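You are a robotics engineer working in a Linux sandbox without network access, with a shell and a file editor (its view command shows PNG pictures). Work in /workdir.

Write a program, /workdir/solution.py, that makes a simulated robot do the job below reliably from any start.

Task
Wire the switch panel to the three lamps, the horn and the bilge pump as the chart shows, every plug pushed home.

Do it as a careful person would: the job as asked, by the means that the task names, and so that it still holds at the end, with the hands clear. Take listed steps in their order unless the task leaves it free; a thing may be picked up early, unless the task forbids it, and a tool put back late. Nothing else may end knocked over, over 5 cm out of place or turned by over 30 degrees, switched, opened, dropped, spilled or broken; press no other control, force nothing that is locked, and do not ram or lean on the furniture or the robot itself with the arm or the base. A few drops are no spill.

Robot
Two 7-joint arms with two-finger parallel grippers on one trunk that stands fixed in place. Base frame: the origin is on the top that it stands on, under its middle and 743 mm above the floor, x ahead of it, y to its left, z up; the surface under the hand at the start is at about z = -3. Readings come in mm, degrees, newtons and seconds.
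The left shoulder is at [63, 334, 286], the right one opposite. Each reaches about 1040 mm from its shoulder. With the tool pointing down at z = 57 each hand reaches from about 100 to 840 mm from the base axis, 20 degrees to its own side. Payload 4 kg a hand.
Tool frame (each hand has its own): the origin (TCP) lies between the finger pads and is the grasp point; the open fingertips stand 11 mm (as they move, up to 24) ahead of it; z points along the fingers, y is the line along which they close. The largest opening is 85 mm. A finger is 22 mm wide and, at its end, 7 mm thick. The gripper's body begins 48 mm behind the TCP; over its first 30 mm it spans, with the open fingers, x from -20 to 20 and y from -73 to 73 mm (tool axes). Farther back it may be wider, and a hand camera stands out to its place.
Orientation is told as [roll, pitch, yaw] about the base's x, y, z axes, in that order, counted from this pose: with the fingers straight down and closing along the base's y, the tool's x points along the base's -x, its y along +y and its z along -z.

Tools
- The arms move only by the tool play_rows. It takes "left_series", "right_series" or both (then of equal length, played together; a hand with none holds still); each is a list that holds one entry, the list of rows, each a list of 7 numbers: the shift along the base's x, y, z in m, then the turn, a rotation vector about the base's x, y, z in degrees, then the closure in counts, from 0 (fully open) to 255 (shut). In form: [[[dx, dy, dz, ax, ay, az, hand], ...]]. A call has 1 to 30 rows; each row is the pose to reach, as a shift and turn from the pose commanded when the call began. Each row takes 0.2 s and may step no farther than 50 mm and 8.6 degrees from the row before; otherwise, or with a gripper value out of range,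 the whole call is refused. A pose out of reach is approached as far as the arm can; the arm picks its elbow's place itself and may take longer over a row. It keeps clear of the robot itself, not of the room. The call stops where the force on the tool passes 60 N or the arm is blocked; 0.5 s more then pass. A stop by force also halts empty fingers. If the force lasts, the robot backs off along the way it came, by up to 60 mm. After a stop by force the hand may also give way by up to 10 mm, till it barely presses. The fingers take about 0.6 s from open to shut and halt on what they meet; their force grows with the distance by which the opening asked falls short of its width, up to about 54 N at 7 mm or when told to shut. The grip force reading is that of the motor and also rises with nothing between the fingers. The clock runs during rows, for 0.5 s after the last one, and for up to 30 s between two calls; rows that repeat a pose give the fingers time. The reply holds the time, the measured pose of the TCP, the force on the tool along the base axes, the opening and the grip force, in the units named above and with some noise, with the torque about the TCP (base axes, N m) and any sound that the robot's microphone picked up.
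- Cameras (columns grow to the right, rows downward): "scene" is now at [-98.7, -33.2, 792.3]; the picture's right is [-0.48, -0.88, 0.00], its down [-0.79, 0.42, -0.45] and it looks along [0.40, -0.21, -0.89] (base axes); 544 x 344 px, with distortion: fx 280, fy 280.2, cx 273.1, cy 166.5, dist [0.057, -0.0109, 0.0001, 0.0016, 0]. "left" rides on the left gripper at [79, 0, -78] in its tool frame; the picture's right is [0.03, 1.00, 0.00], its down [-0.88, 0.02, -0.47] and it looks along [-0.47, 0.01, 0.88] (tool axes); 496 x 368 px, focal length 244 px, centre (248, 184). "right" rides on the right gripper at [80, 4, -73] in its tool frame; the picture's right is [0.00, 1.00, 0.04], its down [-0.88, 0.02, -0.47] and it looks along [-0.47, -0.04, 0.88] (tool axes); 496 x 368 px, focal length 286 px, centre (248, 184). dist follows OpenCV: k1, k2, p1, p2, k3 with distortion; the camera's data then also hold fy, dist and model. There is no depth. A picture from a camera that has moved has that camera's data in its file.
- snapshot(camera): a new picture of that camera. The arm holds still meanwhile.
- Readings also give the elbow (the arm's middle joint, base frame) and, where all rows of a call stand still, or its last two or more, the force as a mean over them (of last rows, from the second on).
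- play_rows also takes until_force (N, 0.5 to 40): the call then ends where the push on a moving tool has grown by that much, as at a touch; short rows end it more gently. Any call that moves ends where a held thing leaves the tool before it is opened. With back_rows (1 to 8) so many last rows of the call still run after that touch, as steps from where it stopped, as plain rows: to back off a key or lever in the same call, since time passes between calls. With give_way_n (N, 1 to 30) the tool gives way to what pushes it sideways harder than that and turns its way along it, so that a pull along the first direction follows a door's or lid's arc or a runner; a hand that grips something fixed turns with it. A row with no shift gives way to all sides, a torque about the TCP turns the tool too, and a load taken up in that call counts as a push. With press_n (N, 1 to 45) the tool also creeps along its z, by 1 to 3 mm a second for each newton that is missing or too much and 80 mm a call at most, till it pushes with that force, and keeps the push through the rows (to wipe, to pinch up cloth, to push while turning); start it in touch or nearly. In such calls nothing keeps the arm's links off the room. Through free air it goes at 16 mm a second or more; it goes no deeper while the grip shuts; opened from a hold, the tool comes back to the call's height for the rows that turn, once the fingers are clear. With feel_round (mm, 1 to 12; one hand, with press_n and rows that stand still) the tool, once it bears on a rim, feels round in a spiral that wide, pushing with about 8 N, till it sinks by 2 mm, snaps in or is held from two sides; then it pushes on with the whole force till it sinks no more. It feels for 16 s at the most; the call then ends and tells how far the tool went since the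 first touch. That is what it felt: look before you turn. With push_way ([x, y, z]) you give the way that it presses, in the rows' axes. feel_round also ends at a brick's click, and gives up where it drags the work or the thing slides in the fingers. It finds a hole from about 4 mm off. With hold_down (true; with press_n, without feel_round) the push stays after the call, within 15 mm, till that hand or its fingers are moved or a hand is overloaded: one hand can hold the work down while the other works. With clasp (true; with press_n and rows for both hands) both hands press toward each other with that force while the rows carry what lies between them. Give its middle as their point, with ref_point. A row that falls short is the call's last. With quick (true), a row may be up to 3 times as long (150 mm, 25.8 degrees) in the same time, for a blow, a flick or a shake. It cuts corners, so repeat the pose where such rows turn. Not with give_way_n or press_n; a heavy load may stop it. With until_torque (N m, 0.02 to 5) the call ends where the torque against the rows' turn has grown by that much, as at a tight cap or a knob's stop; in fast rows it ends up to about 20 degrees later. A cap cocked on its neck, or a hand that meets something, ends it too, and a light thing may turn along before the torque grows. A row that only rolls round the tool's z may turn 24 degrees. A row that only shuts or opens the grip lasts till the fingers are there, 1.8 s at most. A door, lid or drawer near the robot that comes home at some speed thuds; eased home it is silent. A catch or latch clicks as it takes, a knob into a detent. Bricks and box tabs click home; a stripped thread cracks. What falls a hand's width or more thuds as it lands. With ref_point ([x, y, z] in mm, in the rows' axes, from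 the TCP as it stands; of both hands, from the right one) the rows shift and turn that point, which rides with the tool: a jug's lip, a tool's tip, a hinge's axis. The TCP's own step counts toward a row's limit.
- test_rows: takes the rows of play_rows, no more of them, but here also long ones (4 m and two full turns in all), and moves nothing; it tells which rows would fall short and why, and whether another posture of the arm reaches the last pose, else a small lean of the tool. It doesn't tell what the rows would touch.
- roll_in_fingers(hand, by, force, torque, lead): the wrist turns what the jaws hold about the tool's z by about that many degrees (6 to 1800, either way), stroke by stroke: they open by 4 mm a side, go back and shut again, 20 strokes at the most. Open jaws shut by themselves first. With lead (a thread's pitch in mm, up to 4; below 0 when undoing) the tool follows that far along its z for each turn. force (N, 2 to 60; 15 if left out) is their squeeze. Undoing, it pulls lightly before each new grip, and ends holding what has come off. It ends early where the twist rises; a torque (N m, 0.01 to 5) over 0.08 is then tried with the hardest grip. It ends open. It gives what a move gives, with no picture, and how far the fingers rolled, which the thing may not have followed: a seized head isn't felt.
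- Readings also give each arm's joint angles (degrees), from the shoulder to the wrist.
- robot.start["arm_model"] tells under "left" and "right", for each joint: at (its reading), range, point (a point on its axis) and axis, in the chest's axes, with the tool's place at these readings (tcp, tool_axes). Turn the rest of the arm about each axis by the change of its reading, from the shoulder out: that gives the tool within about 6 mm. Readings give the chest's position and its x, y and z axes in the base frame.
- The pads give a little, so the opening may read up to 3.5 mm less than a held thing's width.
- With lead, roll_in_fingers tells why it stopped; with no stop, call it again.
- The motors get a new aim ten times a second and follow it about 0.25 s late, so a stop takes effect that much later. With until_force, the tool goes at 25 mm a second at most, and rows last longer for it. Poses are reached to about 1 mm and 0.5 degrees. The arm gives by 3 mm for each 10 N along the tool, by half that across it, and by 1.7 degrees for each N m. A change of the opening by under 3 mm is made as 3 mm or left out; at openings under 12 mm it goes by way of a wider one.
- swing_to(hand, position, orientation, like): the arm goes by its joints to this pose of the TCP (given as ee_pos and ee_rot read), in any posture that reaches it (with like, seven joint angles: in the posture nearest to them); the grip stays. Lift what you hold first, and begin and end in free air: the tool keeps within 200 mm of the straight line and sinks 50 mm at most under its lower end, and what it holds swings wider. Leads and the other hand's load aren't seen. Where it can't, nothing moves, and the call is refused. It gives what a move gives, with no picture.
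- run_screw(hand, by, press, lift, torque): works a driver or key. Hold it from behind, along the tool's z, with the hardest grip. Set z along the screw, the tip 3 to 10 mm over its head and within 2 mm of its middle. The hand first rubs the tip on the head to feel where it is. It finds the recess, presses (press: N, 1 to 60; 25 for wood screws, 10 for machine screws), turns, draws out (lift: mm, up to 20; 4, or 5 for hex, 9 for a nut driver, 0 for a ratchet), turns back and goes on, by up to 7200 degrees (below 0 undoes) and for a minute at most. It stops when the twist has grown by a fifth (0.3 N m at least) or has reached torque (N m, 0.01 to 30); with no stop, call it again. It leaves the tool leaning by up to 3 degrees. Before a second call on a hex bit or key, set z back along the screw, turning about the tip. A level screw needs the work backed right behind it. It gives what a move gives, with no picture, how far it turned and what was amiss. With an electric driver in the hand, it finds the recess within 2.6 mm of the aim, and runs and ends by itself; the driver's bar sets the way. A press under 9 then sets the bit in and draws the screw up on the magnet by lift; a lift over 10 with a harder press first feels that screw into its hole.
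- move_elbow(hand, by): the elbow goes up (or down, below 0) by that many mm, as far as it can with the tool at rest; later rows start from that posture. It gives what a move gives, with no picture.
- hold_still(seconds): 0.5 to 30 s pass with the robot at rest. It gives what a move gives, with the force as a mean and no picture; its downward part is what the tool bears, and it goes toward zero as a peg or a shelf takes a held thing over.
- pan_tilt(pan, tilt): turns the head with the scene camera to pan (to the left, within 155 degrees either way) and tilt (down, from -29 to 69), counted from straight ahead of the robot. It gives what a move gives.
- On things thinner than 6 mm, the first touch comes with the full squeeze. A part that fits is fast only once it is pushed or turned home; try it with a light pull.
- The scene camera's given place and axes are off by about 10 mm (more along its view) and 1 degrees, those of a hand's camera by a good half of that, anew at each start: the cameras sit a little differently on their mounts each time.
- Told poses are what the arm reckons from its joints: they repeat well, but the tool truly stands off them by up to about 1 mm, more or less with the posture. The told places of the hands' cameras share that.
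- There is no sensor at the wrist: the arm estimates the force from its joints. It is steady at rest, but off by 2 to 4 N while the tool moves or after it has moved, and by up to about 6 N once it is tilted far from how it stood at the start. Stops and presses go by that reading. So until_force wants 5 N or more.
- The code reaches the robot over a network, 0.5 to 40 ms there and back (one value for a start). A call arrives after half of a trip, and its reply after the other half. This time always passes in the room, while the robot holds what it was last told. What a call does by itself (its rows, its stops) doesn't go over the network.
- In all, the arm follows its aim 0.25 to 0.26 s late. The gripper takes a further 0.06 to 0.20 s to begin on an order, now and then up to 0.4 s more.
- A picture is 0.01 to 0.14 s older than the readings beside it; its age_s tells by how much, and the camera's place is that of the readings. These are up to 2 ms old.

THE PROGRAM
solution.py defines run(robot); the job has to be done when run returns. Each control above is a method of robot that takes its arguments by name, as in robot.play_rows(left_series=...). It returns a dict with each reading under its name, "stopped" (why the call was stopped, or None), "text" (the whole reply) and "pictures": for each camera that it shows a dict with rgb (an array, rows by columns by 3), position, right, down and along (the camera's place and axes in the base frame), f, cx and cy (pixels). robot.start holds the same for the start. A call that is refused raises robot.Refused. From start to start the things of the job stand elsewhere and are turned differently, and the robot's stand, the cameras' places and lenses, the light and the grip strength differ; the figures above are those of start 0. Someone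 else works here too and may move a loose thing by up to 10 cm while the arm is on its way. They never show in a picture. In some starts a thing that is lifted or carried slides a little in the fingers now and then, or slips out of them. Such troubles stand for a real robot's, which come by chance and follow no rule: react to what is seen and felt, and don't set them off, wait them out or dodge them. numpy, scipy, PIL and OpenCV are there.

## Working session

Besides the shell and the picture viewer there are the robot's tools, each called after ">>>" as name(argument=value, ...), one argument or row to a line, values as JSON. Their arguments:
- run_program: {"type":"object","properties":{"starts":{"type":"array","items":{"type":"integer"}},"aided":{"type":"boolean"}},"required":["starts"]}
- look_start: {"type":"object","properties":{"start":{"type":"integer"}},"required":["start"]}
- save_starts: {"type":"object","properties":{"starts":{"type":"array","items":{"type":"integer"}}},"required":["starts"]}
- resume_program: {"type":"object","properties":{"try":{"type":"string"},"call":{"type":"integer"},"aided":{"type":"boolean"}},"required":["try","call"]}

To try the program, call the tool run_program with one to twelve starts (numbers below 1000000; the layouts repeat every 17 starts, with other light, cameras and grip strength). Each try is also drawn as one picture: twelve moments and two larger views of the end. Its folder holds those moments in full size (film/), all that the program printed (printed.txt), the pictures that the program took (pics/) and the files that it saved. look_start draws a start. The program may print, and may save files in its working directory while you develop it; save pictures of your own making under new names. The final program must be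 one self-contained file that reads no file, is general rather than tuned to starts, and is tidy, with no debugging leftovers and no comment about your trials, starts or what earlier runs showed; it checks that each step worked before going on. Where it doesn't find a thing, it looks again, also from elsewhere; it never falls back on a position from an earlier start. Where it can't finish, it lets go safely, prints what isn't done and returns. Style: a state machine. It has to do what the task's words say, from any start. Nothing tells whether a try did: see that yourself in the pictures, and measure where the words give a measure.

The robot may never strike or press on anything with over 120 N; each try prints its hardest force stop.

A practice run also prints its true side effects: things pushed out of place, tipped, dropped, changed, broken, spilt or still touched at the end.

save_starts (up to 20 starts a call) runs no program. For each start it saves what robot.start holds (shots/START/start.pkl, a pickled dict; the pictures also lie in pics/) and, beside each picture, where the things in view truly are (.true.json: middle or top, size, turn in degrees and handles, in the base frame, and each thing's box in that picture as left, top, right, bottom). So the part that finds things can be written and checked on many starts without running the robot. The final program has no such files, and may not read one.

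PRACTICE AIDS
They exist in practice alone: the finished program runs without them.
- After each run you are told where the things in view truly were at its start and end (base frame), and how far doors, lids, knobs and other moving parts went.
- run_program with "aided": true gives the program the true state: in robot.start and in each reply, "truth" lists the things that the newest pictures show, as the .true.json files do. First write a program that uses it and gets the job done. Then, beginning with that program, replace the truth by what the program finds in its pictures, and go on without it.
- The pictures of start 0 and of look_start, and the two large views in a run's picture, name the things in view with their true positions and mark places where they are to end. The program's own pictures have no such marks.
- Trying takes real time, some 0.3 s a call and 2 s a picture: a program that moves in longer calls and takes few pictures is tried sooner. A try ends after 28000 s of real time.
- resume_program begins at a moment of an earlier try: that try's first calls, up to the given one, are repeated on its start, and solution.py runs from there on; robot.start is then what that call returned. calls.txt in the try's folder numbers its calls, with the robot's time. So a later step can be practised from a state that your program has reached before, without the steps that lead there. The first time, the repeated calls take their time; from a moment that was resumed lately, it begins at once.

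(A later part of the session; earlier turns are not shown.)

```bash
cd /workdir && cat src/00_head* src/10_geometry* src/20_arm*
```

```text
"""Wire the switch panel to the lamps, the horn and the bilge pump as the chart shows.

Units are mm, degrees, newtons and seconds. The board frame has its origin on the table under
the middle of the panel's front face, x into the sockets, y to the left and z up.
"""
import enum
import functools
import itertools
from dataclasses import dataclass, field, replace

import cv2
import numpy as np
from scipy import ndimage, optimize
from scipy.sparse import csgraph
from scipy.spatial import cKDTree, distance_matrix
from scipy.spatial.transform import Rotation

HANDS = ("left", "right")
COLOURS = ("red", "yellow", "white", "brown", "green")


class Trouble(Exception):
    """A step did not work."""


# ---------------------------------------------------------------------------- geometry

TOOL_DOWN = np.diag([-1.0, 1.0, -1.0])
UP = np.array([0.0, 0.0, 1.0])


def turn(axes, *angles):
    return Rotation.from_euler(axes, angles if len(angles) > 1 else angles[0], degrees=True).as_matrix()


def tool_axes(heading, roll=0.0, pitch=0.0):
    """Tool orientation for a plug along `heading`: rolled about the plug, pitched about the pads."""
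    return turn("ZXY", heading, roll, pitch) @ TOOL_DOWN


def wrap(angle):
    return (np.asarray(angle) + 180.0) % 360.0 - 180.0


def along(heading):
    return np.array([np.cos(np.radians(heading)), np.sin(np.radians(heading)), 0.0])


def heading_of(vector):
    return float(np.degrees(np.arctan2(vector[1], vector[0])))


def angle_between(axes_a, axes_b):
    return float(np.degrees(Rotation.from_matrix(axes_a @ axes_b.T).magnitude()))


def box(xs, ys, zs):
    return np.array(list(itertools.product(xs, ys, zs)), float)


def lattice(origin, row_step, column_step, rows, columns):
    """Points of a flat grid in space, rows by columns by 3."""
    return (np.asarray(origin, float) + np.arange(rows)[:, None, None] * np.asarray(row_step)
            + np.arange(columns)[None, :, None] * np.asarray(column_step))


def ramp(value, zero, one):
    return np.clip((value - zero) / (one - zero), 0.0, 1.0)


def fill_hull(canvas, pixels, value, smooth=False):
    hull = cv2.convexHull(np.round(np.clip(pixels, -8000, 8000) * 16).astype(np.int32))
    cv2.fillConvexPoly(canvas, hull, value, cv2.LINE_AA if smooth else cv2.LINE_8, 4)


def climb(score, start, steps, halvings):
    """Pattern search for the highest score; returns the best parameters and their score."""
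    best, steps = np.array(start, float), np.array(steps, float)
    top = score(best)
    for _ in range(halvings):
        for _ in range(12):
            before = top
            for index, sign in itertools.product(np.flatnonzero(steps), (1, -1)):
                trial = best.copy()
                trial[index] += sign * steps[index]
                value = score(trial)
                if value > top:
                    best, top = trial, value
            if top == before:
                break
        steps /= 2
    return best, top


@dataclass
class View:
    """A picture with its camera; the columns of `axes` are its right, down and along."""
    rgb: np.ndarray
    position: np.ndarray
    axes: np.ndarray
    focal: np.ndarray
    centre: np.ndarray
    dist: np.ndarray
    hand: str = None
    tcp: np.ndarray = None
    tool: np.ndarray = None
    gap: float = None

    @classmethod
    def of(cls, picture, **more):
        axes = np.column_stack([picture[key] for key in ("right", "down", "along")])
        return cls(np.ascontiguousarray(picture["rgb"], np.uint8), np.array(picture["position"], float), axes,
                   np.array([picture["f"], picture.get("fy", picture["f"])], float),
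                   np.array([picture["cx"], picture["cy"]], float) - 0.5,
                   np.array(picture.get("dist", np.zeros(5)), float), **more)

    def corrected(self, mount):
        """This view with the camera shifted and turned on its bracket by `mount` (tool axes)."""
        twist = Rotation.from_rotvec(self.tool @ mount[3:], degrees=True).as_matrix()
        return replace(self, position=self.position + self.tool @ mount[:3], axes=twist @ self.axes)

    def depth(self, points):
        return (points - self.position) @ self.axes[:, 2]

    def project(self, points):
        local = (points - self.position) @ self.axes
        flat = local[..., :2] / np.maximum(local[..., 2:], 1.0)
        if self.dist.any():
            k1, k2, p1, p2, k3 = self.dist
            x, y = flat[..., 0], flat[..., 1]
            r2 = np.minimum(x * x + y * y, 3.0)
            gain = 1 + r2 * (k1 + r2 * (k2 + r2 * k3))
            flat = np.stack([x * gain + 2 * p1 * x * y + p2 * (r2 + 2 * x * x),
                             y * gain + 2 * p2 * x * y + p1 * (r2 + 2 * y * y)], -1)
        return flat * self.focal + self.centre

    def sample(self, image, points, outside=0.0):
        """Values of `image` (in this view's pixels) at a grid of points in space."""
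        pixels = self.project(points).astype(np.float32).reshape(-1, points.shape[-2], 2)
        values = cv2.remap(image, pixels[..., 0], pixels[..., 1], cv2.INTER_LINEAR,
                           borderMode=cv2.BORDER_CONSTANT, borderValue=(outside,) * 4)
        return values.reshape(points.shape[:-1] + image.shape[2:])

    def outline(self, solids):
        """Mask of the pixels covered by convex solids, each given by its corners."""
        canvas = np.zeros(self.rgb.shape[:2], np.uint8)
        for corners in solids:
            depth = self.depth(corners)
            ahead = depth > 10
            if not ahead.any():
                continue
            near, far = corners[~ahead][:, None], corners[ahead][None]
            share = (10 - depth[~ahead][:, None]) / (depth[ahead][None] - depth[~ahead][:, None])
            cut = (near + share[..., None] * (far - near)).reshape(-1, 3)
            fill_hull(canvas, self.project(np.vstack([corners[ahead], cut])), 1)
        return canvas > 0


# ---------------------------------------------------------------------------- the arms

SHOULDERS = {"left": np.array([60.0, 330.0, 286.0]), "right": np.array([60.0, -330.0, 286.0])}
UPPER_ARM, FOREARM, WRIST_TO_TCP = 421.0, 314.4, 309.6
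WRIST_RANGE = (262.0, 715.0)
FULL_GAP = 85.0
# The elbow's swivel for reaching the whole table, and for a push that the wrist's joints have to share.
ELBOW_OUT, ELBOW_BRACED = 55.0, 30.0


def finger_reach(gap):
    """How far the fingertips stand ahead of the TCP at this opening."""
    return float(np.interp(gap, (0, 15, 31, 52, 68, 85), (24.4, 24.4, 23.6, 20.8, 16.9, 11.0)))


def gripper_solids(tcp, tool, gap, margin=0.0):
    """The fingers and the gripper's body as convex solids."""
    half, tip = gap / 2, finger_reach(gap) + margin
    solids = [box((-38, 38), (-45, 45), (-140, -48 + margin))]
    for side in (-1, 1):
        def level(width, inner, outer, z):
            return box((-width - margin, width + margin), (side * (inner - margin), side * (outer + margin)), (z,))
        solids.append(np.vstack([level(11, half, half + 7, tip), level(11, half, half + 14, tip - 38)]))
        solids.append(np.vstack([level(14, half, half + 30, tip - 37), level(19, half / 3, 66, -72)]))
    return [tcp + corners @ tool.T for corners in solids]


def behind_fingers(view, margin):
    """The pixels of a hand camera's view that its own fingers hide."""
    return view.outline(gripper_solids(view.tcp, view.tool, view.gap, margin)[1:])


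def robot_solids(readings):
    """The mast and both arms as generous convex solids."""
    ball = np.vstack([np.eye(3), -np.eye(3), box(*[(-0.6, 0.6)] * 3)])
    limbs = [(np.zeros(3), 200 * UP, 80), (np.array([-30.0, 0.0, 0.0]), np.array([-600.0, 0.0, 0.0]), 150)]
    for hand in HANDS:
        shoulder, elbow = SHOULDERS[hand], np.array(readings[hand + "_elbow"])
        tcp = np.array(readings[hand + "_ee_pos"])
        ahead = (turn("xyz", *readings[hand + "_ee_rot"]) @ TOOL_DOWN)[:, 2]
        wrist = tcp - WRIST_TO_TCP * ahead
        limbs += [(shoulder * (1, 1, 0), shoulder, 85), (shoulder, elbow, 65), (elbow, wrist, 60),
                  (wrist, tcp, 55), (tcp - 150 * ahead, tcp - 40 * ahead, 100)]
    return [np.vstack([a + radius * ball, b + radius * ball]) for a, b, radius in limbs]


def wrist_distance(hand, position, tool):
    return float(np.linalg.norm(position - WRIST_TO_TCP * tool[:, 2] - SHOULDERS[hand]))


def elbow_circle(wrist):
    """The circle on which the elbow can lie, from the shoulder: its middle, its top and its left."""
    distance = np.linalg.norm(wrist)
    line = wrist / distance
    foot = min((UPPER_ARM ** 2 - FOREARM ** 2 + distance ** 2) / (2 * distance), UPPER_ARM - 1)
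    top = UP - line * line[2]
    top *= np.sqrt(UPPER_ARM ** 2 - foot ** 2) / np.linalg.norm(top)
    return line * foot, top, np.cross(top, line)


def swivel_of(hand, readings):
    """How far the elbow is swung outward from its highest place."""
    tool = turn("xyz", *readings[hand + "_ee_rot"]) @ TOOL_DOWN
    _, top, left = elbow_circle(readings[hand + "_ee_pos"] - WRIST_TO_TCP * tool[:, 2] - SHOULDERS[hand])
    elbow = readings[hand + "_elbow"] - SHOULDERS[hand]
    return heading_of((elbow @ top, elbow @ left * np.sign(SHOULDERS[hand][1])))


def joints_for(hand, position, tool):
    """Approximate joint angles for a pose, with the elbow swung out and the wrist flipped."""
    if hand == "right":
        mirror = np.diag([1.0, -1.0, 1.0])
        position, tool = mirror @ position, mirror @ tool @ mirror
    wrist = position - WRIST_TO_TCP * tool[:, 2] - SHOULDERS["left"]
    middle, top, left = elbow_circle(wrist)
    elbow = middle + along(ELBOW_OUT)[:2] @ (top, left)
    q1, q2 = heading_of(elbow), np.degrees(np.arccos(elbow[2] / UPPER_ARM))
    forearm = turn("ZY", q1, q2).T @ (wrist - elbow)
    q3, q4 = heading_of(forearm), np.degrees(np.arccos(forearm[2] / np.linalg.norm(forearm)))
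    rest = (turn("ZY", q1, q2) @ turn("ZY", q3, q4)).T @ tool
    q5, q6 = heading_of(rest[:, 2]), np.degrees(np.arccos(np.clip(rest[2, 2], -1, 1)))
    q7 = heading_of((rest[2, 0], -rest[2, 1]))
    return wrap([-q1, q2, q3, q4, q5 + 180, -q6, q7 + 180])


@dataclass
class Pose:
    position: np.ndarray
    heading: float
    roll: float = 0.0
    pitch: float = 0.0

    @property
    def axes(self):
        return tool_axes(self.heading, self.roll, self.pitch)

    def shifted(self, by):
        return replace(self, position=self.position + by)

    def at_height(self, z):
        return replace(self, position=np.array([*self.position[:2], z]))


class Rig:
    """The robot and its latest readings."""

    def __init__(self, robot):
        self.robot = robot
        self.readings = dict(robot.start)
        self.sounds = ""

    def call(self, control, **arguments):
        try:
            reply = getattr(self.robot, control)(**arguments)
        except self.robot.Refused as refusal:
            raise Trouble(f"{control} was refused: {refusal}") from refusal
        if "clock" in reply:
            self.readings = reply
        self.sounds += str(reply.get("heard", ""))
        trace_call(control, arguments, reply)  # DEBUG
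        return reply

    def look_from_head(self):
        return View.of(self.call("snapshot", camera="scene")["pictures"]["scene"])

    def turn_head(self, target):
        line = target - np.array(self.robot.start["pictures"]["scene"]["position"])
        tilt = np.degrees(np.arctan2(-line[2], np.linalg.norm(line[:2])))
        self.call("pan_tilt", pan=heading_of(line), tilt=float(min(tilt, 68.0)))


class Arm:
    """One arm with its gripper and hand camera."""

    def __init__(self, rig, hand):
        self.rig, self.hand = rig, hand
        self.side = 1.0 if hand == "left" else -1.0
        self.shoulder = SHOULDERS[hand]
        self.asked_gap = FULL_GAP
        self.aim_position, self.aim_axes = self.position, self.axes
        self.pose = self.measured_pose()
        self.camera_place = (rig.robot.start["pictures"][hand]["position"] - self.position) @ self.axes

    def reading(self, name):
        return np.array(self.rig.readings[f"{self.hand}_{name}"], float)

    @property
    def position(self):
        return self.reading("ee_pos")

    @property
    def axes(self):
        return turn("xyz", *self.reading("ee_rot")) @ TOOL_DOWN

    @property
    def gap(self):
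        return float(self.reading("finger_gap"))

    @property
    def force(self):
        return self.reading("contact_force")

    @property
    def flipped(self):
        return self.reading("joint angles")[5] < 0

    def measured_pose(self, near_heading=0.0):
        heading, roll, pitch = Rotation.from_matrix(self.axes @ TOOL_DOWN).as_euler("ZXY", degrees=True)
        return Pose(self.position, near_heading + float(wrap(heading - near_heading)), roll, pitch)

    def wound(self, pose):
        """The same pose with its heading counted within the wrist's turning range."""
        middle = heading_of(pose.position - self.shoulder) - 25 * self.side
        return replace(pose, heading=middle + float(wrap(pose.heading - middle)))

    def reaches(self, pose):
        """Whether the wrist is in range and the hand and its camera clear the mast and both arm bases."""
        axes = pose.axes
        if not WRIST_RANGE[0] <= wrist_distance(self.hand, pose.position, axes) <= WRIST_RANGE[1]:
            return False
        rim = pose.position + np.array([(0, 50, -70), (0, -50, -70), (90, 0, -80), (55, 45, -165),
                                        (55, -45, -165), (-40, 0, -150)]) @ axes.T
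        posts = np.array([SHOULDERS["left"][:2], SHOULDERS["right"][:2], (0.0, 0.0)])
        return np.linalg.norm(rim[:, None, :2] - posts, axis=-1).min() > 85

    def leaned(self, pose):
        """The pose's axes, leaned just enough about the TCP to keep the wrist in range."""
        axes = pose.axes
        for _ in range(45):
            distance = wrist_distance(self.hand, pose.position, axes)
            missing = np.clip(distance, *WRIST_RANGE) - distance
            if abs(missing) < 0.2:
                break
            pivot = np.cross(pose.position - self.shoulder, axes[:, 2])
            angle = np.clip(missing / WRIST_TO_TCP, -0.02, 0.02)
            axes = Rotation.from_rotvec(pivot / np.linalg.norm(pivot) * angle).as_matrix() @ axes
        return axes

    def viewpoint(self, target, distance, heading, roll, pitch, off_axis):
        """A pose within reach, near these angles, whose camera sees `target` at `off_axis` from the tool's z."""
        sight = self.camera_place + distance * turn("y", -off_axis)[:, 2]
        changes = itertools.product((0, -20, 20, -40, 40), range(-42, 43, 6), range(-20, 21, 10))
        for change in sorted(changes, key=lambda change: np.linalg.norm(change)):
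            angles = np.add((heading, roll, pitch), change)
            pose = Pose(target - tool_axes(*angles) @ sight, *angles)
            if self.reaches(pose):
                return pose
        raise Trouble(f"the {self.hand} hand cannot look at that place")

    def route(self, poses, step, turn_step=7.0):
        """Steps of at most one row each through the poses, as (pose, axes)."""
        steps, last, last_axes = [], self.pose, self.aim_axes
        for pose in map(self.wound, poses):
            start = np.array([*last.position, last.heading, last.roll, last.pitch])
            change = np.array([*pose.position, pose.heading, pose.roll, pose.pitch]) - start
            count = int(np.ceil(max(np.linalg.norm(change[:3]) / step, np.linalg.norm(change[3:]) / turn_step, 1)))
            for share in np.arange(1, count + 1) / count:
                values = start + share * change
                last = Pose(values[:3], *values[3:])
                swing = Rotation.from_matrix(self.leaned(last) @ last_axes.T).as_rotvec(degrees=True)
                parts = max(int(np.ceil(np.linalg.norm(swing) / 8.2)), 1)
                before = steps[-1][0].position if steps else self.pose.position
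                for part in np.arange(1, parts + 1) / parts:
                    axes = Rotation.from_rotvec(swing * part, degrees=True).as_matrix() @ last_axes
                    steps.append((replace(last, position=before + part * (last.position - before)), axes))
                last_axes = steps[-1][1]
        return steps

    def series(self, steps):
        counts = 255 if self.asked_gap <= 0 else int(np.clip(round((85.4 - self.asked_gap) / 0.336), 0, 255))
        rows = [[*((pose.position - self.aim_position) / 1000).tolist(),
                 *Rotation.from_matrix(axes @ self.aim_axes.T).as_rotvec(degrees=True).tolist(), counts]
                for pose, axes in steps]
        return {self.hand + "_series": [rows]}

    def play(self, steps, **options):
        """Play up to 30 rows; True if the last one was reached with no stop."""
        reply = self.rig.call("play_rows", **self.series(steps), **options)
        self.pose, self.aim_axes = steps[-1]
        self.aim_position = self.pose.position
        if reply.get("stopped") or "out of reach" in reply["text"]:
            nearest = min(steps, key=lambda step: np.linalg.norm(step[0].position - self.position)
                          + angle_between(step[1], self.axes))[0]
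            self.take_measured_pose(nearest.heading)
            return False
        return True

    def take_measured_pose(self, near_heading):
        self.pose, self.aim_position, self.aim_axes = self.measured_pose(near_heading), self.position, self.axes

    def move(self, *poses, gap=None, step=40.0, **options):
        """Go through the poses; True if the last one was reached."""
        self.asked_gap = self.asked_gap if gap is None else gap
        steps, rows = self.route(poses, step), min(int(320 / step), 30)
        for first in range(0, len(steps), rows):
            if first:
                self.mind_elbow()
            if not self.play(steps[first:first + rows], **options):
                return False
        # Stops leave the robot's aim slightly off the one kept here; the readings pull it back.
        miss = self.position - self.aim_position
        share = 1.0 if np.linalg.norm(miss) > 3 and np.linalg.norm(self.force) < 5 else 0.35
        twist = Rotation.from_matrix(self.axes @ self.aim_axes.T).as_rotvec()
        self.aim_position = self.aim_position + share * miss
        self.aim_axes = Rotation.from_rotvec(share * twist).as_matrix() @ self.aim_axes
        return np.linalg.norm(miss) < 6

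    def go(self, *poses, **options):
        if not self.move(*poses, **options):
            raise Trouble(f"the {self.hand} hand did not get there")

    def travel(self, pose, floor, gap=None):
        """Go to a pose through free air, no lower than `floor` on the way across."""
        self.mind_elbow()
        way = [end.at_height(floor) for end in (self.pose, pose) if end.position[2] < floor]
        self.go(*way, pose, gap=gap)

    @property
    def strained(self):
        """Whether the arm has left the posture in which it reaches the whole table."""
        return not (self.flipped and 20 < swivel_of(self.hand, self.rig.readings) < 115)

    def swivel_elbow(self, wanted):
        swivel = swivel_of(self.hand, self.rig.readings)
        _, top, _ = elbow_circle(self.position - WRIST_TO_TCP * self.axes[:, 2] - self.shoulder)
        by = top[2] * (along(wanted)[0] - along(swivel)[0])
        if abs(by) > 15 and swivel > 0:
            self.rig.call("move_elbow", hand=self.hand, by=float(by))

    def mind_elbow(self):
        """Keep the elbow swung out, where all joints of the flipped wrist are far from their ends."""
        if self.flipped and abs(swivel_of(self.hand, self.rig.readings) - ELBOW_OUT) > 16:
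            self.swivel_elbow(ELBOW_OUT)

    def nudge(self, *shifts, toward=None):
        """Shift the aim through these offsets, turning it by what the tool's measured axes lack of `toward`."""
        lack = Rotation.from_matrix((self.axes if toward is None else toward) @ self.axes.T).as_rotvec(degrees=True)
        axes = Rotation.from_rotvec(np.clip(lack, -4.5, 4.5), degrees=True).as_matrix() @ self.aim_axes
        return self.play([(replace(self.pose, position=self.aim_position + shift), axes) for shift in shifts])

    def pivot(self, point, axes):
        """Turn the tool about a point until it has these axes."""
        swing = Rotation.from_matrix(axes @ self.axes.T).as_rotvec()
        turns = Rotation.from_rotvec(np.linspace(0.25, 1, 4)[:, None] * swing).as_matrix()
        self.play([(replace(self.pose, position=point + part @ (self.aim_position - point)), part @ self.aim_axes)
                   for part in turns])

    def feel_round(self, way):
        """Press what is held this way and let it feel for a hole."""
        self.play([(replace(self.pose, position=self.aim_position), self.aim_axes)] * 11,
                  press_n=26, feel_round=7, push_way=way.tolist())
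        self.take_measured_pose(self.pose.heading)

    def withdraw(self, distance):
        """Draw the fingers back along their length, giving way to any cord that has caught on them."""
        top = self.pose.shifted(-distance * self.axes[:, 2])
        for limit in (10, 10, 15, 25, 40):
            before = self.force
            if self.move(top, step=15.0, until_force=limit):
                return
            start = self.position
            self.move(self.pose.shifted(45 * along(heading_of(self.force - before))), step=15.0, until_force=15)
            top = top.shifted(self.position - start + 25 * UP)
        raise Trouble(f"the {self.hand} hand is caught")

    def relax(self):
        """Bring the aim back to where the tool is, so that it presses no more."""
        pose = self.measured_pose(self.pose.heading)
        halfway = Rotation.from_matrix([self.aim_axes, self.axes]).mean().as_matrix()
        self.play([(replace(pose, position=(self.aim_position + self.position) / 2), halfway), (pose, self.axes)])

    def set_gap(self, gap):
        self.asked_gap = gap
        self.nudge(np.zeros(3), np.zeros(3))

    def swing(self, pose):
        """Go to a pose with the wrist flipped, so that it turns freely either way about plugs that point outward."""
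        axes = pose.axes
        self.rig.call("swing_to", hand=self.hand, position=pose.position.tolist(),
                      orientation=Rotation.from_matrix(axes @ TOOL_DOWN).as_euler("xyz", degrees=True).tolist(),
                      like=joints_for(self.hand, pose.position, axes).tolist())
        self.take_measured_pose(self.wound(pose).heading)

    def look(self):
        picture = self.rig.call("snapshot", camera=self.hand)["pictures"][self.hand]
        return View.of(picture, hand=self.hand, tcp=self.position, tool=self.axes, gap=self.gap)
```

```bash
cd /workdir && cat src/70_job*
```

```text
# ---------------------------------------------------------------------------- the job

MOST_SETBACKS, MOST_SURVEYS = 25, 60
MOST_SETBACKS, MOST_SURVEYS = 10, 32  # DEBUG
TRAVEL_HEIGHT, CARRY_HEIGHT, CLEAR_OF_CORDS, STAND_OFF = 115.0, 66.0, 160.0, 17.0
# A plug's way home while its pin is just clear of the face, and once it has sunk into the hole.
PIN_CLEAR, PIN_SUNK = 13.0, 6.5
# Views of the panel that fix the board and a hand's camera: heading from the board's, roll, pitch, distance.
PANEL_VIEWS = ((0, 0, -20, 200), (35, 0, -20, 195), (-35, 0, -20, 195), (0, -22, -20, 200), (0, 0, -35, 235),
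               (0, 22, -20, 200))
# Views of the table before the board, and more for when a plug is not found: x, y, pitch.
TABLE_VIEWS = ((-150, -210, 5), (-150, -40, 25), (-150, 130, 5), (-150, 300, 25))
MORE_VIEWS = ((-170, -330, 25), (-260, -120, 25), (-260, 45, 35), (-260, 210, 25), (-170, 420, 15))


class State(enum.Enum):
    LOCATE = enum.auto()
    CALIBRATE = enum.auto()
    READ_CHART = enum.auto()
    SURVEY = enum.auto()
    GRASP = enum.auto()
    CARRY = enum.auto()
    FIND_HOLE = enum.auto()
    PUSH = enum.auto()
    RELEASE = enum.auto()
    LAY_DOWN = enum.auto()
    RECOVER = enum.auto()
    FINISH = enum.auto()
    END = enum.auto()


class Job:
    """The state machine: each state's method does its step, checks it and returns the next state."""

    def __init__(self, robot):
        self.rig = Rig(robot)
        self.arms = [Arm(self.rig, hand) for hand in HANDS]
        self.workers, self.arm = [], None
        self.board, self.mounts, self.wiring = None, None, None
        self.chart_readings, self.snapped, self.filled = [], {}, {}
        self.tried, self.snagged = [], []
        self.planner, self.move, self.hold = None, None, None
        self.straight, self.idle_force = None, None
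        self.setbacks, self.surveys, self.last_trouble = 0, 0, None

    def run(self):
        state = State.LOCATE
        while state is not State.END:
            log(state.name)  # DEBUG
            try:
                state = getattr(self, state.name.lower())()
            except Trouble as trouble:
                self.last_trouble = trouble
                log('TROUBLE', trouble)  # DEBUG
                self.setbacks += 1
                if state is State.FINISH:
                    state = State.END
                elif self.setbacks <= MOST_SETBACKS or state in (State.CARRY, State.FIND_HOLE, State.PUSH):
                    state = State.RECOVER
                else:
                    state = State.FINISH
        self.report()

    def report(self):
        unwired = [colour for colour in COLOURS if list(self.filled.values()).count(colour) < 2]
        if unwired:
            print(f"Not wired: {', '.join(unwired)}. Last setback: {self.last_trouble}.")
        else:
            print("All five leads are wired.")

    # ---- helpers

    def height(self, above_table):
        return self.board.origin[2] + above_table

    def parking(self, arm):
        bearing, distance, height = (35, 340, 350) if arm in self.workers else (-12, 300, 430)
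        return Pose(arm.shoulder * (1, 1, 0) + distance * along(bearing * arm.side) + height * UP, 0.0)

    def park(self, arm):
        """Take an arm aside, and back into its working posture if it has left that."""
        if arm in self.workers and arm.strained:
            if arm.position[2] < self.height(250):
                arm.move(arm.pose.at_height(self.height(300)))
            arm.swing(self.parking(arm))
        arm.travel(self.parking(arm), self.height(220))

    def take_turn(self, arm):
        """Give the table to this arm, parking the other one."""
        if self.arm not in (None, arm):
            self.park(self.arm)
        self.arm = arm

    def view_of(self, target, distance, heading, roll, pitch, off_axis):
        """A picture of a place in the board frame, from the hand whose turn it is."""
        pose = self.arm.viewpoint(self.board.world(target), distance, self.board.heading + heading, roll, pitch,
                                  off_axis)
        far = np.linalg.norm(pose.position - self.arm.position) > 120
        self.arm.travel(pose, self.height(160 if far else 0), FULL_GAP)
        return self.arm.look()

    def sight(self, view, **options):
        return Sight(view.corrected(self.mounts[view.hand]), self.board, **options)

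    def look_over_table(self, places):
        aside = 25 * (self.surveys % 3 - 1)
        places = places[::-1] if self.board.local(self.arm.position)[1] > 45 else places
        return [self.sight(self.view_of((x, y + aside, 0), 350, 0, 0, pitch, 17)) for x, y, pitch in places]

    def check_seats(self, sights):
        """A socket is filled if its plug snapped home, is still seen there and was not heard to pop out."""
        seats = {socket: seat(self.board, colour, socket) for socket, colour in self.snapped.items()}
        seen = {socket for socket, plug in seats.items() if not is_missing(sights, plug)}
        newly_gone = (set(seats) - seen) & set(self.filled)
        if "pop" in self.rig.sounds and seen and not newly_gone:
            log(' stand out', {s: round(stand_out(sights, self.board, seats[s]), 1) for s in seen})  # DEBUG
            del self.snapped[max(seen, key=lambda socket: stand_out(sights, self.board, seats[socket]))]
        self.rig.sounds = ""
        self.filled = {socket: colour for socket, colour in self.snapped.items() if socket in seen}

    def holding(self):
        return self.hold is not None and (self.move.grip.on_cord or self.arm.gap > self.move.grip.width / 3)

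    def pose_for(self, plug, roll=0.0):
        grip = self.move.grip
        return carrying(plug, self.hold, roll, grip.pose.pitch - grip.plug.pitch)

    def home(self):
        return seat(self.board, self.move.grip.plug.colour, self.move.socket)

    def way_home(self):
        return self.home().position - self.arm.position - self.arm.axes @ self.hold

    def press(self, limit, give):
        """Push inward step by step up to a force or the plug's snap, yielding sideways by `give` mm a newton."""
        inward = along(self.board.heading)
        for _ in range(20):
            force = self.arm.force - self.idle_force
            missing = limit + force @ inward
            if missing < 1 or "snap" in self.rig.sounds or self.way_home() @ inward < -8:
                break
            step = np.clip(missing / 5 + 1.5, 0, 4.5) * inward + give * (force - force @ inward * inward)
            if not self.arm.nudge(step / 2, step, toward=self.straight):
                break

    def draw_along(self, *poses, step=20.0):
        """Carry what is held through the poses, gently; False if its cord holds it back."""
        arrived = all(self.arm.move(pose, step=step, until_force=10) for pose in poses)
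        if not self.holding():
            raise Trouble(f"the {self.move.grip.plug.colour} lead slipped out of the fingers")
        if not arrived:
            self.snagged.append(self.move.grip)
        return arrived

    def let_go(self, rise):
        """Open the fingers a little and draw them up out of the leads."""
        self.hold = None
        self.arm.set_gap(max(self.arm.gap + 9, 14))
        self.arm.withdraw(rise)

    # ---- states

    def locate(self):
        """Find the board from the head, and put the arms that can work at it into their working posture."""
        for target in (None, (450, 0, 0), (400, -250, 0), (400, 250, 0), (650, -50, 0)):
            if target:
                self.rig.turn_head(np.array(target, float))
            self.board = find_board(self.rig.look_from_head(), self.rig.readings)
            if self.board:
                break
        else:
            for arm in self.arms:
                arm.go(self.parking(arm))
            raise Trouble("the board is not in view")
        self.workers = [arm for arm in reversed(self.arms) if self.board.local(arm.shoulder)[0] < 0]
        for arm in sorted(self.arms, key=lambda arm: -arm.side * arm.position[1]):
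            self.park(arm)
        self.arm = None
        self.rig.turn_head(self.board.world((0, 45, 0)))
        self.board = replace(find_board(self.rig.look_from_head(), self.rig.readings) or self.board, scale=1.0)
        return State.CALIBRATE

    def calibrate(self):
        """Measure the sockets and the hand cameras' mounts from several views of the sockets."""
        rough, sightings = self.board, []
        mounts = dict.fromkeys(HANDS, np.zeros(6))
        for arm in self.workers:
            self.take_turn(arm)
            devices = [y for y in (np.mean(DEVICE_SOCKETS[:3]), np.mean(DEVICE_SOCKETS[3:]))
                       if len(self.workers) == 1 or y * arm.side > 0]
            for y, (heading, roll, pitch, distance) in [(0, view) for view in PANEL_VIEWS] + [
                    (y, (0, 0, -20, 220)) for y in devices]:
                distance += 25 * (self.setbacks % 3)
                view = self.view_of((0, y, SOCKET_HEIGHT), distance, heading, roll, pitch, 27)
                pixels = (sight_sockets(view.corrected(mounts[arm.hand]), self.board, 22) if sightings
                          else first_sighting(view, rough))
                keep('socket', view=view, board=self.board); log(' sockets', list(pixels))  # DEBUG
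                if pixels:
                    sightings.append((view, pixels))
                    self.board, mounts, miss = adjust(rough, sightings)
            if sum(view.hand == arm.hand for view, _ in sightings) < 4 or miss > 1.0:
                raise Trouble("the views of the sockets do not agree")
        self.mounts = mounts
        log(' board', self.board.origin, self.board.heading, self.board.scale, miss, mounts)  # DEBUG
        return State.READ_CHART

    def read_chart(self):
        """Read which lead joins which two sockets, until two looks from different places agree."""
        self.take_turn(self.workers[-1 - self.setbacks // 3 % len(self.workers)])
        looks = len(self.chart_readings) + self.setbacks
        aside = (looks + 1) % 3 - 1
        views = [self.view_of((13, y + 20 * aside, BLOCK_TOP), 260, 0, 0, 0, 15) for y in (-240, 0, 285)]
        views.append(self.view_of(CHART_NAMES + (0, 50 * aside - 20, 0), 370 + 15 * (looks % 5), 0, 0, -32, 14))
        *labels, chart = [view.corrected(self.mounts[view.hand]) for view in views]
        keep('chart', view=chart, labels=labels, board=self.board)  # DEBUG
        wiring = wiring_from(read_chart(chart, self.board), read_labels(labels, self.board))
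        log(' wiring', wiring, DEBUG['likeness'].max(0).round(2).tolist())  # DEBUG
        if wiring not in self.chart_readings:
            self.chart_readings.append(wiring)
            return State.READ_CHART
        self.wiring = wiring
        return State.SURVEY

    def survey(self):
        """See which plugs are home and where the others lie, and choose the next move."""
        self.move = None
        self.surveys += 1
        if not self.arm.flipped:
            self.park(self.arm)
        sights = self.look_over_table(TABLE_VIEWS)
        self.check_seats(sights)
        if len(self.filled) == 2 * len(COLOURS) or self.surveys > MOST_SURVEYS or self.setbacks > MOST_SETBACKS:
            keep_survey(self, sights)  # DEBUG
            return State.FINISH
        seated = [seat(self.board, colour, socket) for socket, colour in self.filled.items()]
        survey = Survey(sights, self.board, seated)
        if len(survey.plugs + seated) < 2 * len(COLOURS):
            survey = Survey(sights + self.look_over_table(MORE_VIEWS), self.board, seated)
        keep_survey(self, survey.sights)  # DEBUG
        self.planner = Planner(survey, self.workers, self.wiring, self.filled, self.tried, self.snagged)
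        self.move = self.planner.next_move(self.arm)
        if self.move is None:
            self.take_turn(self.workers[self.surveys % len(self.workers)])
            raise Trouble("no loose plug can be taken")
        log_move(self)  # DEBUG
        return State.GRASP

    def grasp(self):
        """Look again from close above, then take the plug or cord."""
        grip, arm = self.move.grip, self.move.grip.arm
        self.take_turn(arm)
        arm.travel(grip.pose.shifted(-HOVER * grip.pose.axes[:, 2]), self.height(TRAVEL_HEIGHT), grip.gap)
        arm.mind_elbow()
        sight = self.sight(arm.look(), hidden_value=0.0)
        keep('close', view=sight.view)  # DEBUG
        plug = (fit_cord(sight, grip.plug) if grip.on_cord
                else refit_plug([sight] + self.planner.survey.sights, self.board, grip.plug))
        log_fit(self, plug)  # DEBUG
        if plug.likeness < 0.5 or np.linalg.norm((plug.position - grip.plug.position)[:2]) > 7:
            raise Trouble(f"the {plug.colour} lead is not where it was seen")
        hold = (grip.plug.position - grip.pose.position) @ grip.pose.axes
        pose = carrying(plug, hold, grip.pose.roll, grip.pose.pitch + plug.pitch - grip.plug.pitch)
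        grip = self.move.grip = replace(grip, plug=plug, pose=pose)
        arm.go(grip.pose.shifted(-(HOVER - 8) * grip.pose.axes[:, 2]))
        arm.move(grip.pose, step=5.0, until_force=7)
        if np.linalg.norm(arm.position - grip.pose.position) > 3:
            raise Trouble("the fingers met something on the way down")
        arm.set_gap(0)
        # A plug that lies on an edge is held across its diagonal, and a cord all but vanishes in the pads.
        if arm.gap > 1.5 * grip.width or arm.gap < 0.85 * grip.width and not grip.on_cord:
            raise Trouble(f"the fingers closed to {arm.gap:.1f} mm, not on the {grip.plug.colour} lead alone")
        self.hold = (grip.plug.position - arm.position) @ arm.axes * (1, 0, 1) + SETTLING
        self.snapped = {socket: colour for socket, colour in self.snapped.items()
                        if socket != self.move.socket and not sits_in(self.board, grip.plug, socket)}
        return State.LAY_DOWN if self.move.socket is None else State.CARRY

    def carry(self):
        """Bring the plug before its socket, over the other leads."""
        home = self.home()
        inward, start = along(home.heading), self.arm.pose
        roll = roll_at(self.arm, self.board, home, self.hold, self.pose_for(home).pitch)
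        if roll is None:
            raise Trouble("the socket is out of reach with this hold")
        if sits_in(self.board, self.move.grip.plug, self.move.socket):
            self.straight, self.idle_force = self.pose_for(home, start.roll).axes, self.arm.force
            self.arm.pivot(self.board.sockets()[self.move.socket], self.straight)
            return State.PUSH
        before = self.pose_for(home, roll).shifted(-STAND_OFF * inward)
        self.straight = before.axes
        height = self.height(CARRY_HEIGHT + GRIP_DEPTH)
        back = min(-75 - self.board.local(start.position)[0], 0) * inward
        way = [start.at_height(height), start.at_height(height).shifted(back),
               before.at_height(height).shifted(-45 * inward), before.at_height(height), before]
        if not self.draw_along(*way):
            raise Trouble("the cord holds the plug back")
        log_held(self, self.sight(self.arm.look(), hidden_value=0.0))  # DEBUG
        return State.FIND_HOLE

    def find_hole(self):
        """Line the pin up, set it on the socket's rim and circle with it so that it settles in the middle."""
        arm, inward, left = self.arm, along(self.board.heading), along(self.board.heading + 90)
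        for _ in range(3):
            miss = self.way_home() - PIN_CLEAR * inward
            if np.linalg.norm(np.cross(miss, inward)) < 0.3 and abs(miss @ inward) < 2:
                break
            arm.nudge(miss, toward=self.straight)
        self.idle_force = arm.force
        self.press(6, 0.0)
        arm.nudge(*[min(1.5 + angle / 300, 3.4) * along(angle)[:2] @ (left, UP) for angle in range(0, 860, 36)],
                  np.zeros(3))
        log(' way left', round(self.way_home() @ inward, 1), {})  # DEBUG
        return State.PUSH

    def push(self):
        """Push the plug till it snaps home: straight, then after feeling round, then leaning in case it lies askew."""
        arm, inward, straight = self.arm, along(self.board.heading), self.straight
        for attempt, lean in enumerate((0, 0, -5, -10, 5)):
            outside = self.way_home() @ inward > PIN_SUNK
            if outside and attempt > 1 or not self.holding():
                break
            if attempt == 1:
                if not outside:
                    continue
                arm.feel_round(inward)
                log(' way left', 'felt', {})  # DEBUG
            if attempt == 3:
                arm.swivel_elbow(ELBOW_BRACED)
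            self.straight = straight @ turn("y", lean)
            if attempt:
                arm.pivot(self.board.sockets()[self.move.socket], self.straight)
            self.press(46, 0.2)
            arm.relax()
            log(' way left', round(self.way_home() @ inward, 1), self.rig.sounds)  # DEBUG
            if "snap" in self.rig.sounds:
                log(' hole', -self.way_home() @ turn("z", self.board.heading))  # DEBUG
                return State.RELEASE
        raise Trouble(f"the {self.move.grip.plug.colour} plug did not snap home")

    def release(self):
        """Let go of the plug that is home."""
        self.snapped[self.move.socket] = self.filled[self.move.socket] = self.move.grip.plug.colour
        self.let_go(HOVER)
        return State.SURVEY

    def lay_down(self):
        """Leave what is held at a free place on the table."""
        grip, arm = self.move.grip, self.arm
        place = self.pose_for(self.move.place).shifted(2 * UP)
        if grip.on_cord:
            way = [arm.pose.shifted(6 * UP), place.shifted(4 * UP)]
        else:
            back = min(-50 - self.board.local(arm.position)[0], 0) * along(self.board.heading)
            if back.any():
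                arm.move(arm.pose.shifted(back), step=5.0, until_force=40)
                self.rig.sounds = ""
            height = self.height(CARRY_HEIGHT + GRIP_DEPTH)
            way = [arm.pose.at_height(height), place.at_height(height), place]
        arrived = self.draw_along(*way, step=20.0 if grip.on_cord else 2.5)
        self.tried.append(grip)
        self.let_go(HOVER if arrived else CLEAR_OF_CORDS)
        return State.SURVEY

    def recover(self):
        """Free the hand after a setback and take the job up again where it stands."""
        if self.mounts is None:
            return State.LOCATE
        if self.wiring is None:
            return State.READ_CHART
        if self.move and self.holding() and self.move.socket is not None:
            grip = self.move.grip
            held_back = bool(self.snagged) and self.snagged[-1] is grip
            self.move = not held_back and self.planner.setting_aside(grip) or Move(0.0, grip, place=grip.plug)
            return State.LAY_DOWN
        if self.move:
            self.tried.append(self.move.grip)
        self.move = None
        if self.arm.asked_gap == 0 or self.arm.position[2] < self.height(70):
            self.let_go(CLEAR_OF_CORDS if self.hold is not None else HOVER)
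        if self.arm.strained:
            self.park(self.arm)
        return State.SURVEY

    def finish(self):
        """Let go of anything held and take the hands clear."""
        if self.arm:
            if self.arm.asked_gap == 0:
                self.let_go(CLEAR_OF_CORDS)
            self.take_turn(None)
        return State.END


def run(robot):
    DEBUG['live'] = True  # DEBUG
    Job(robot).run()
```

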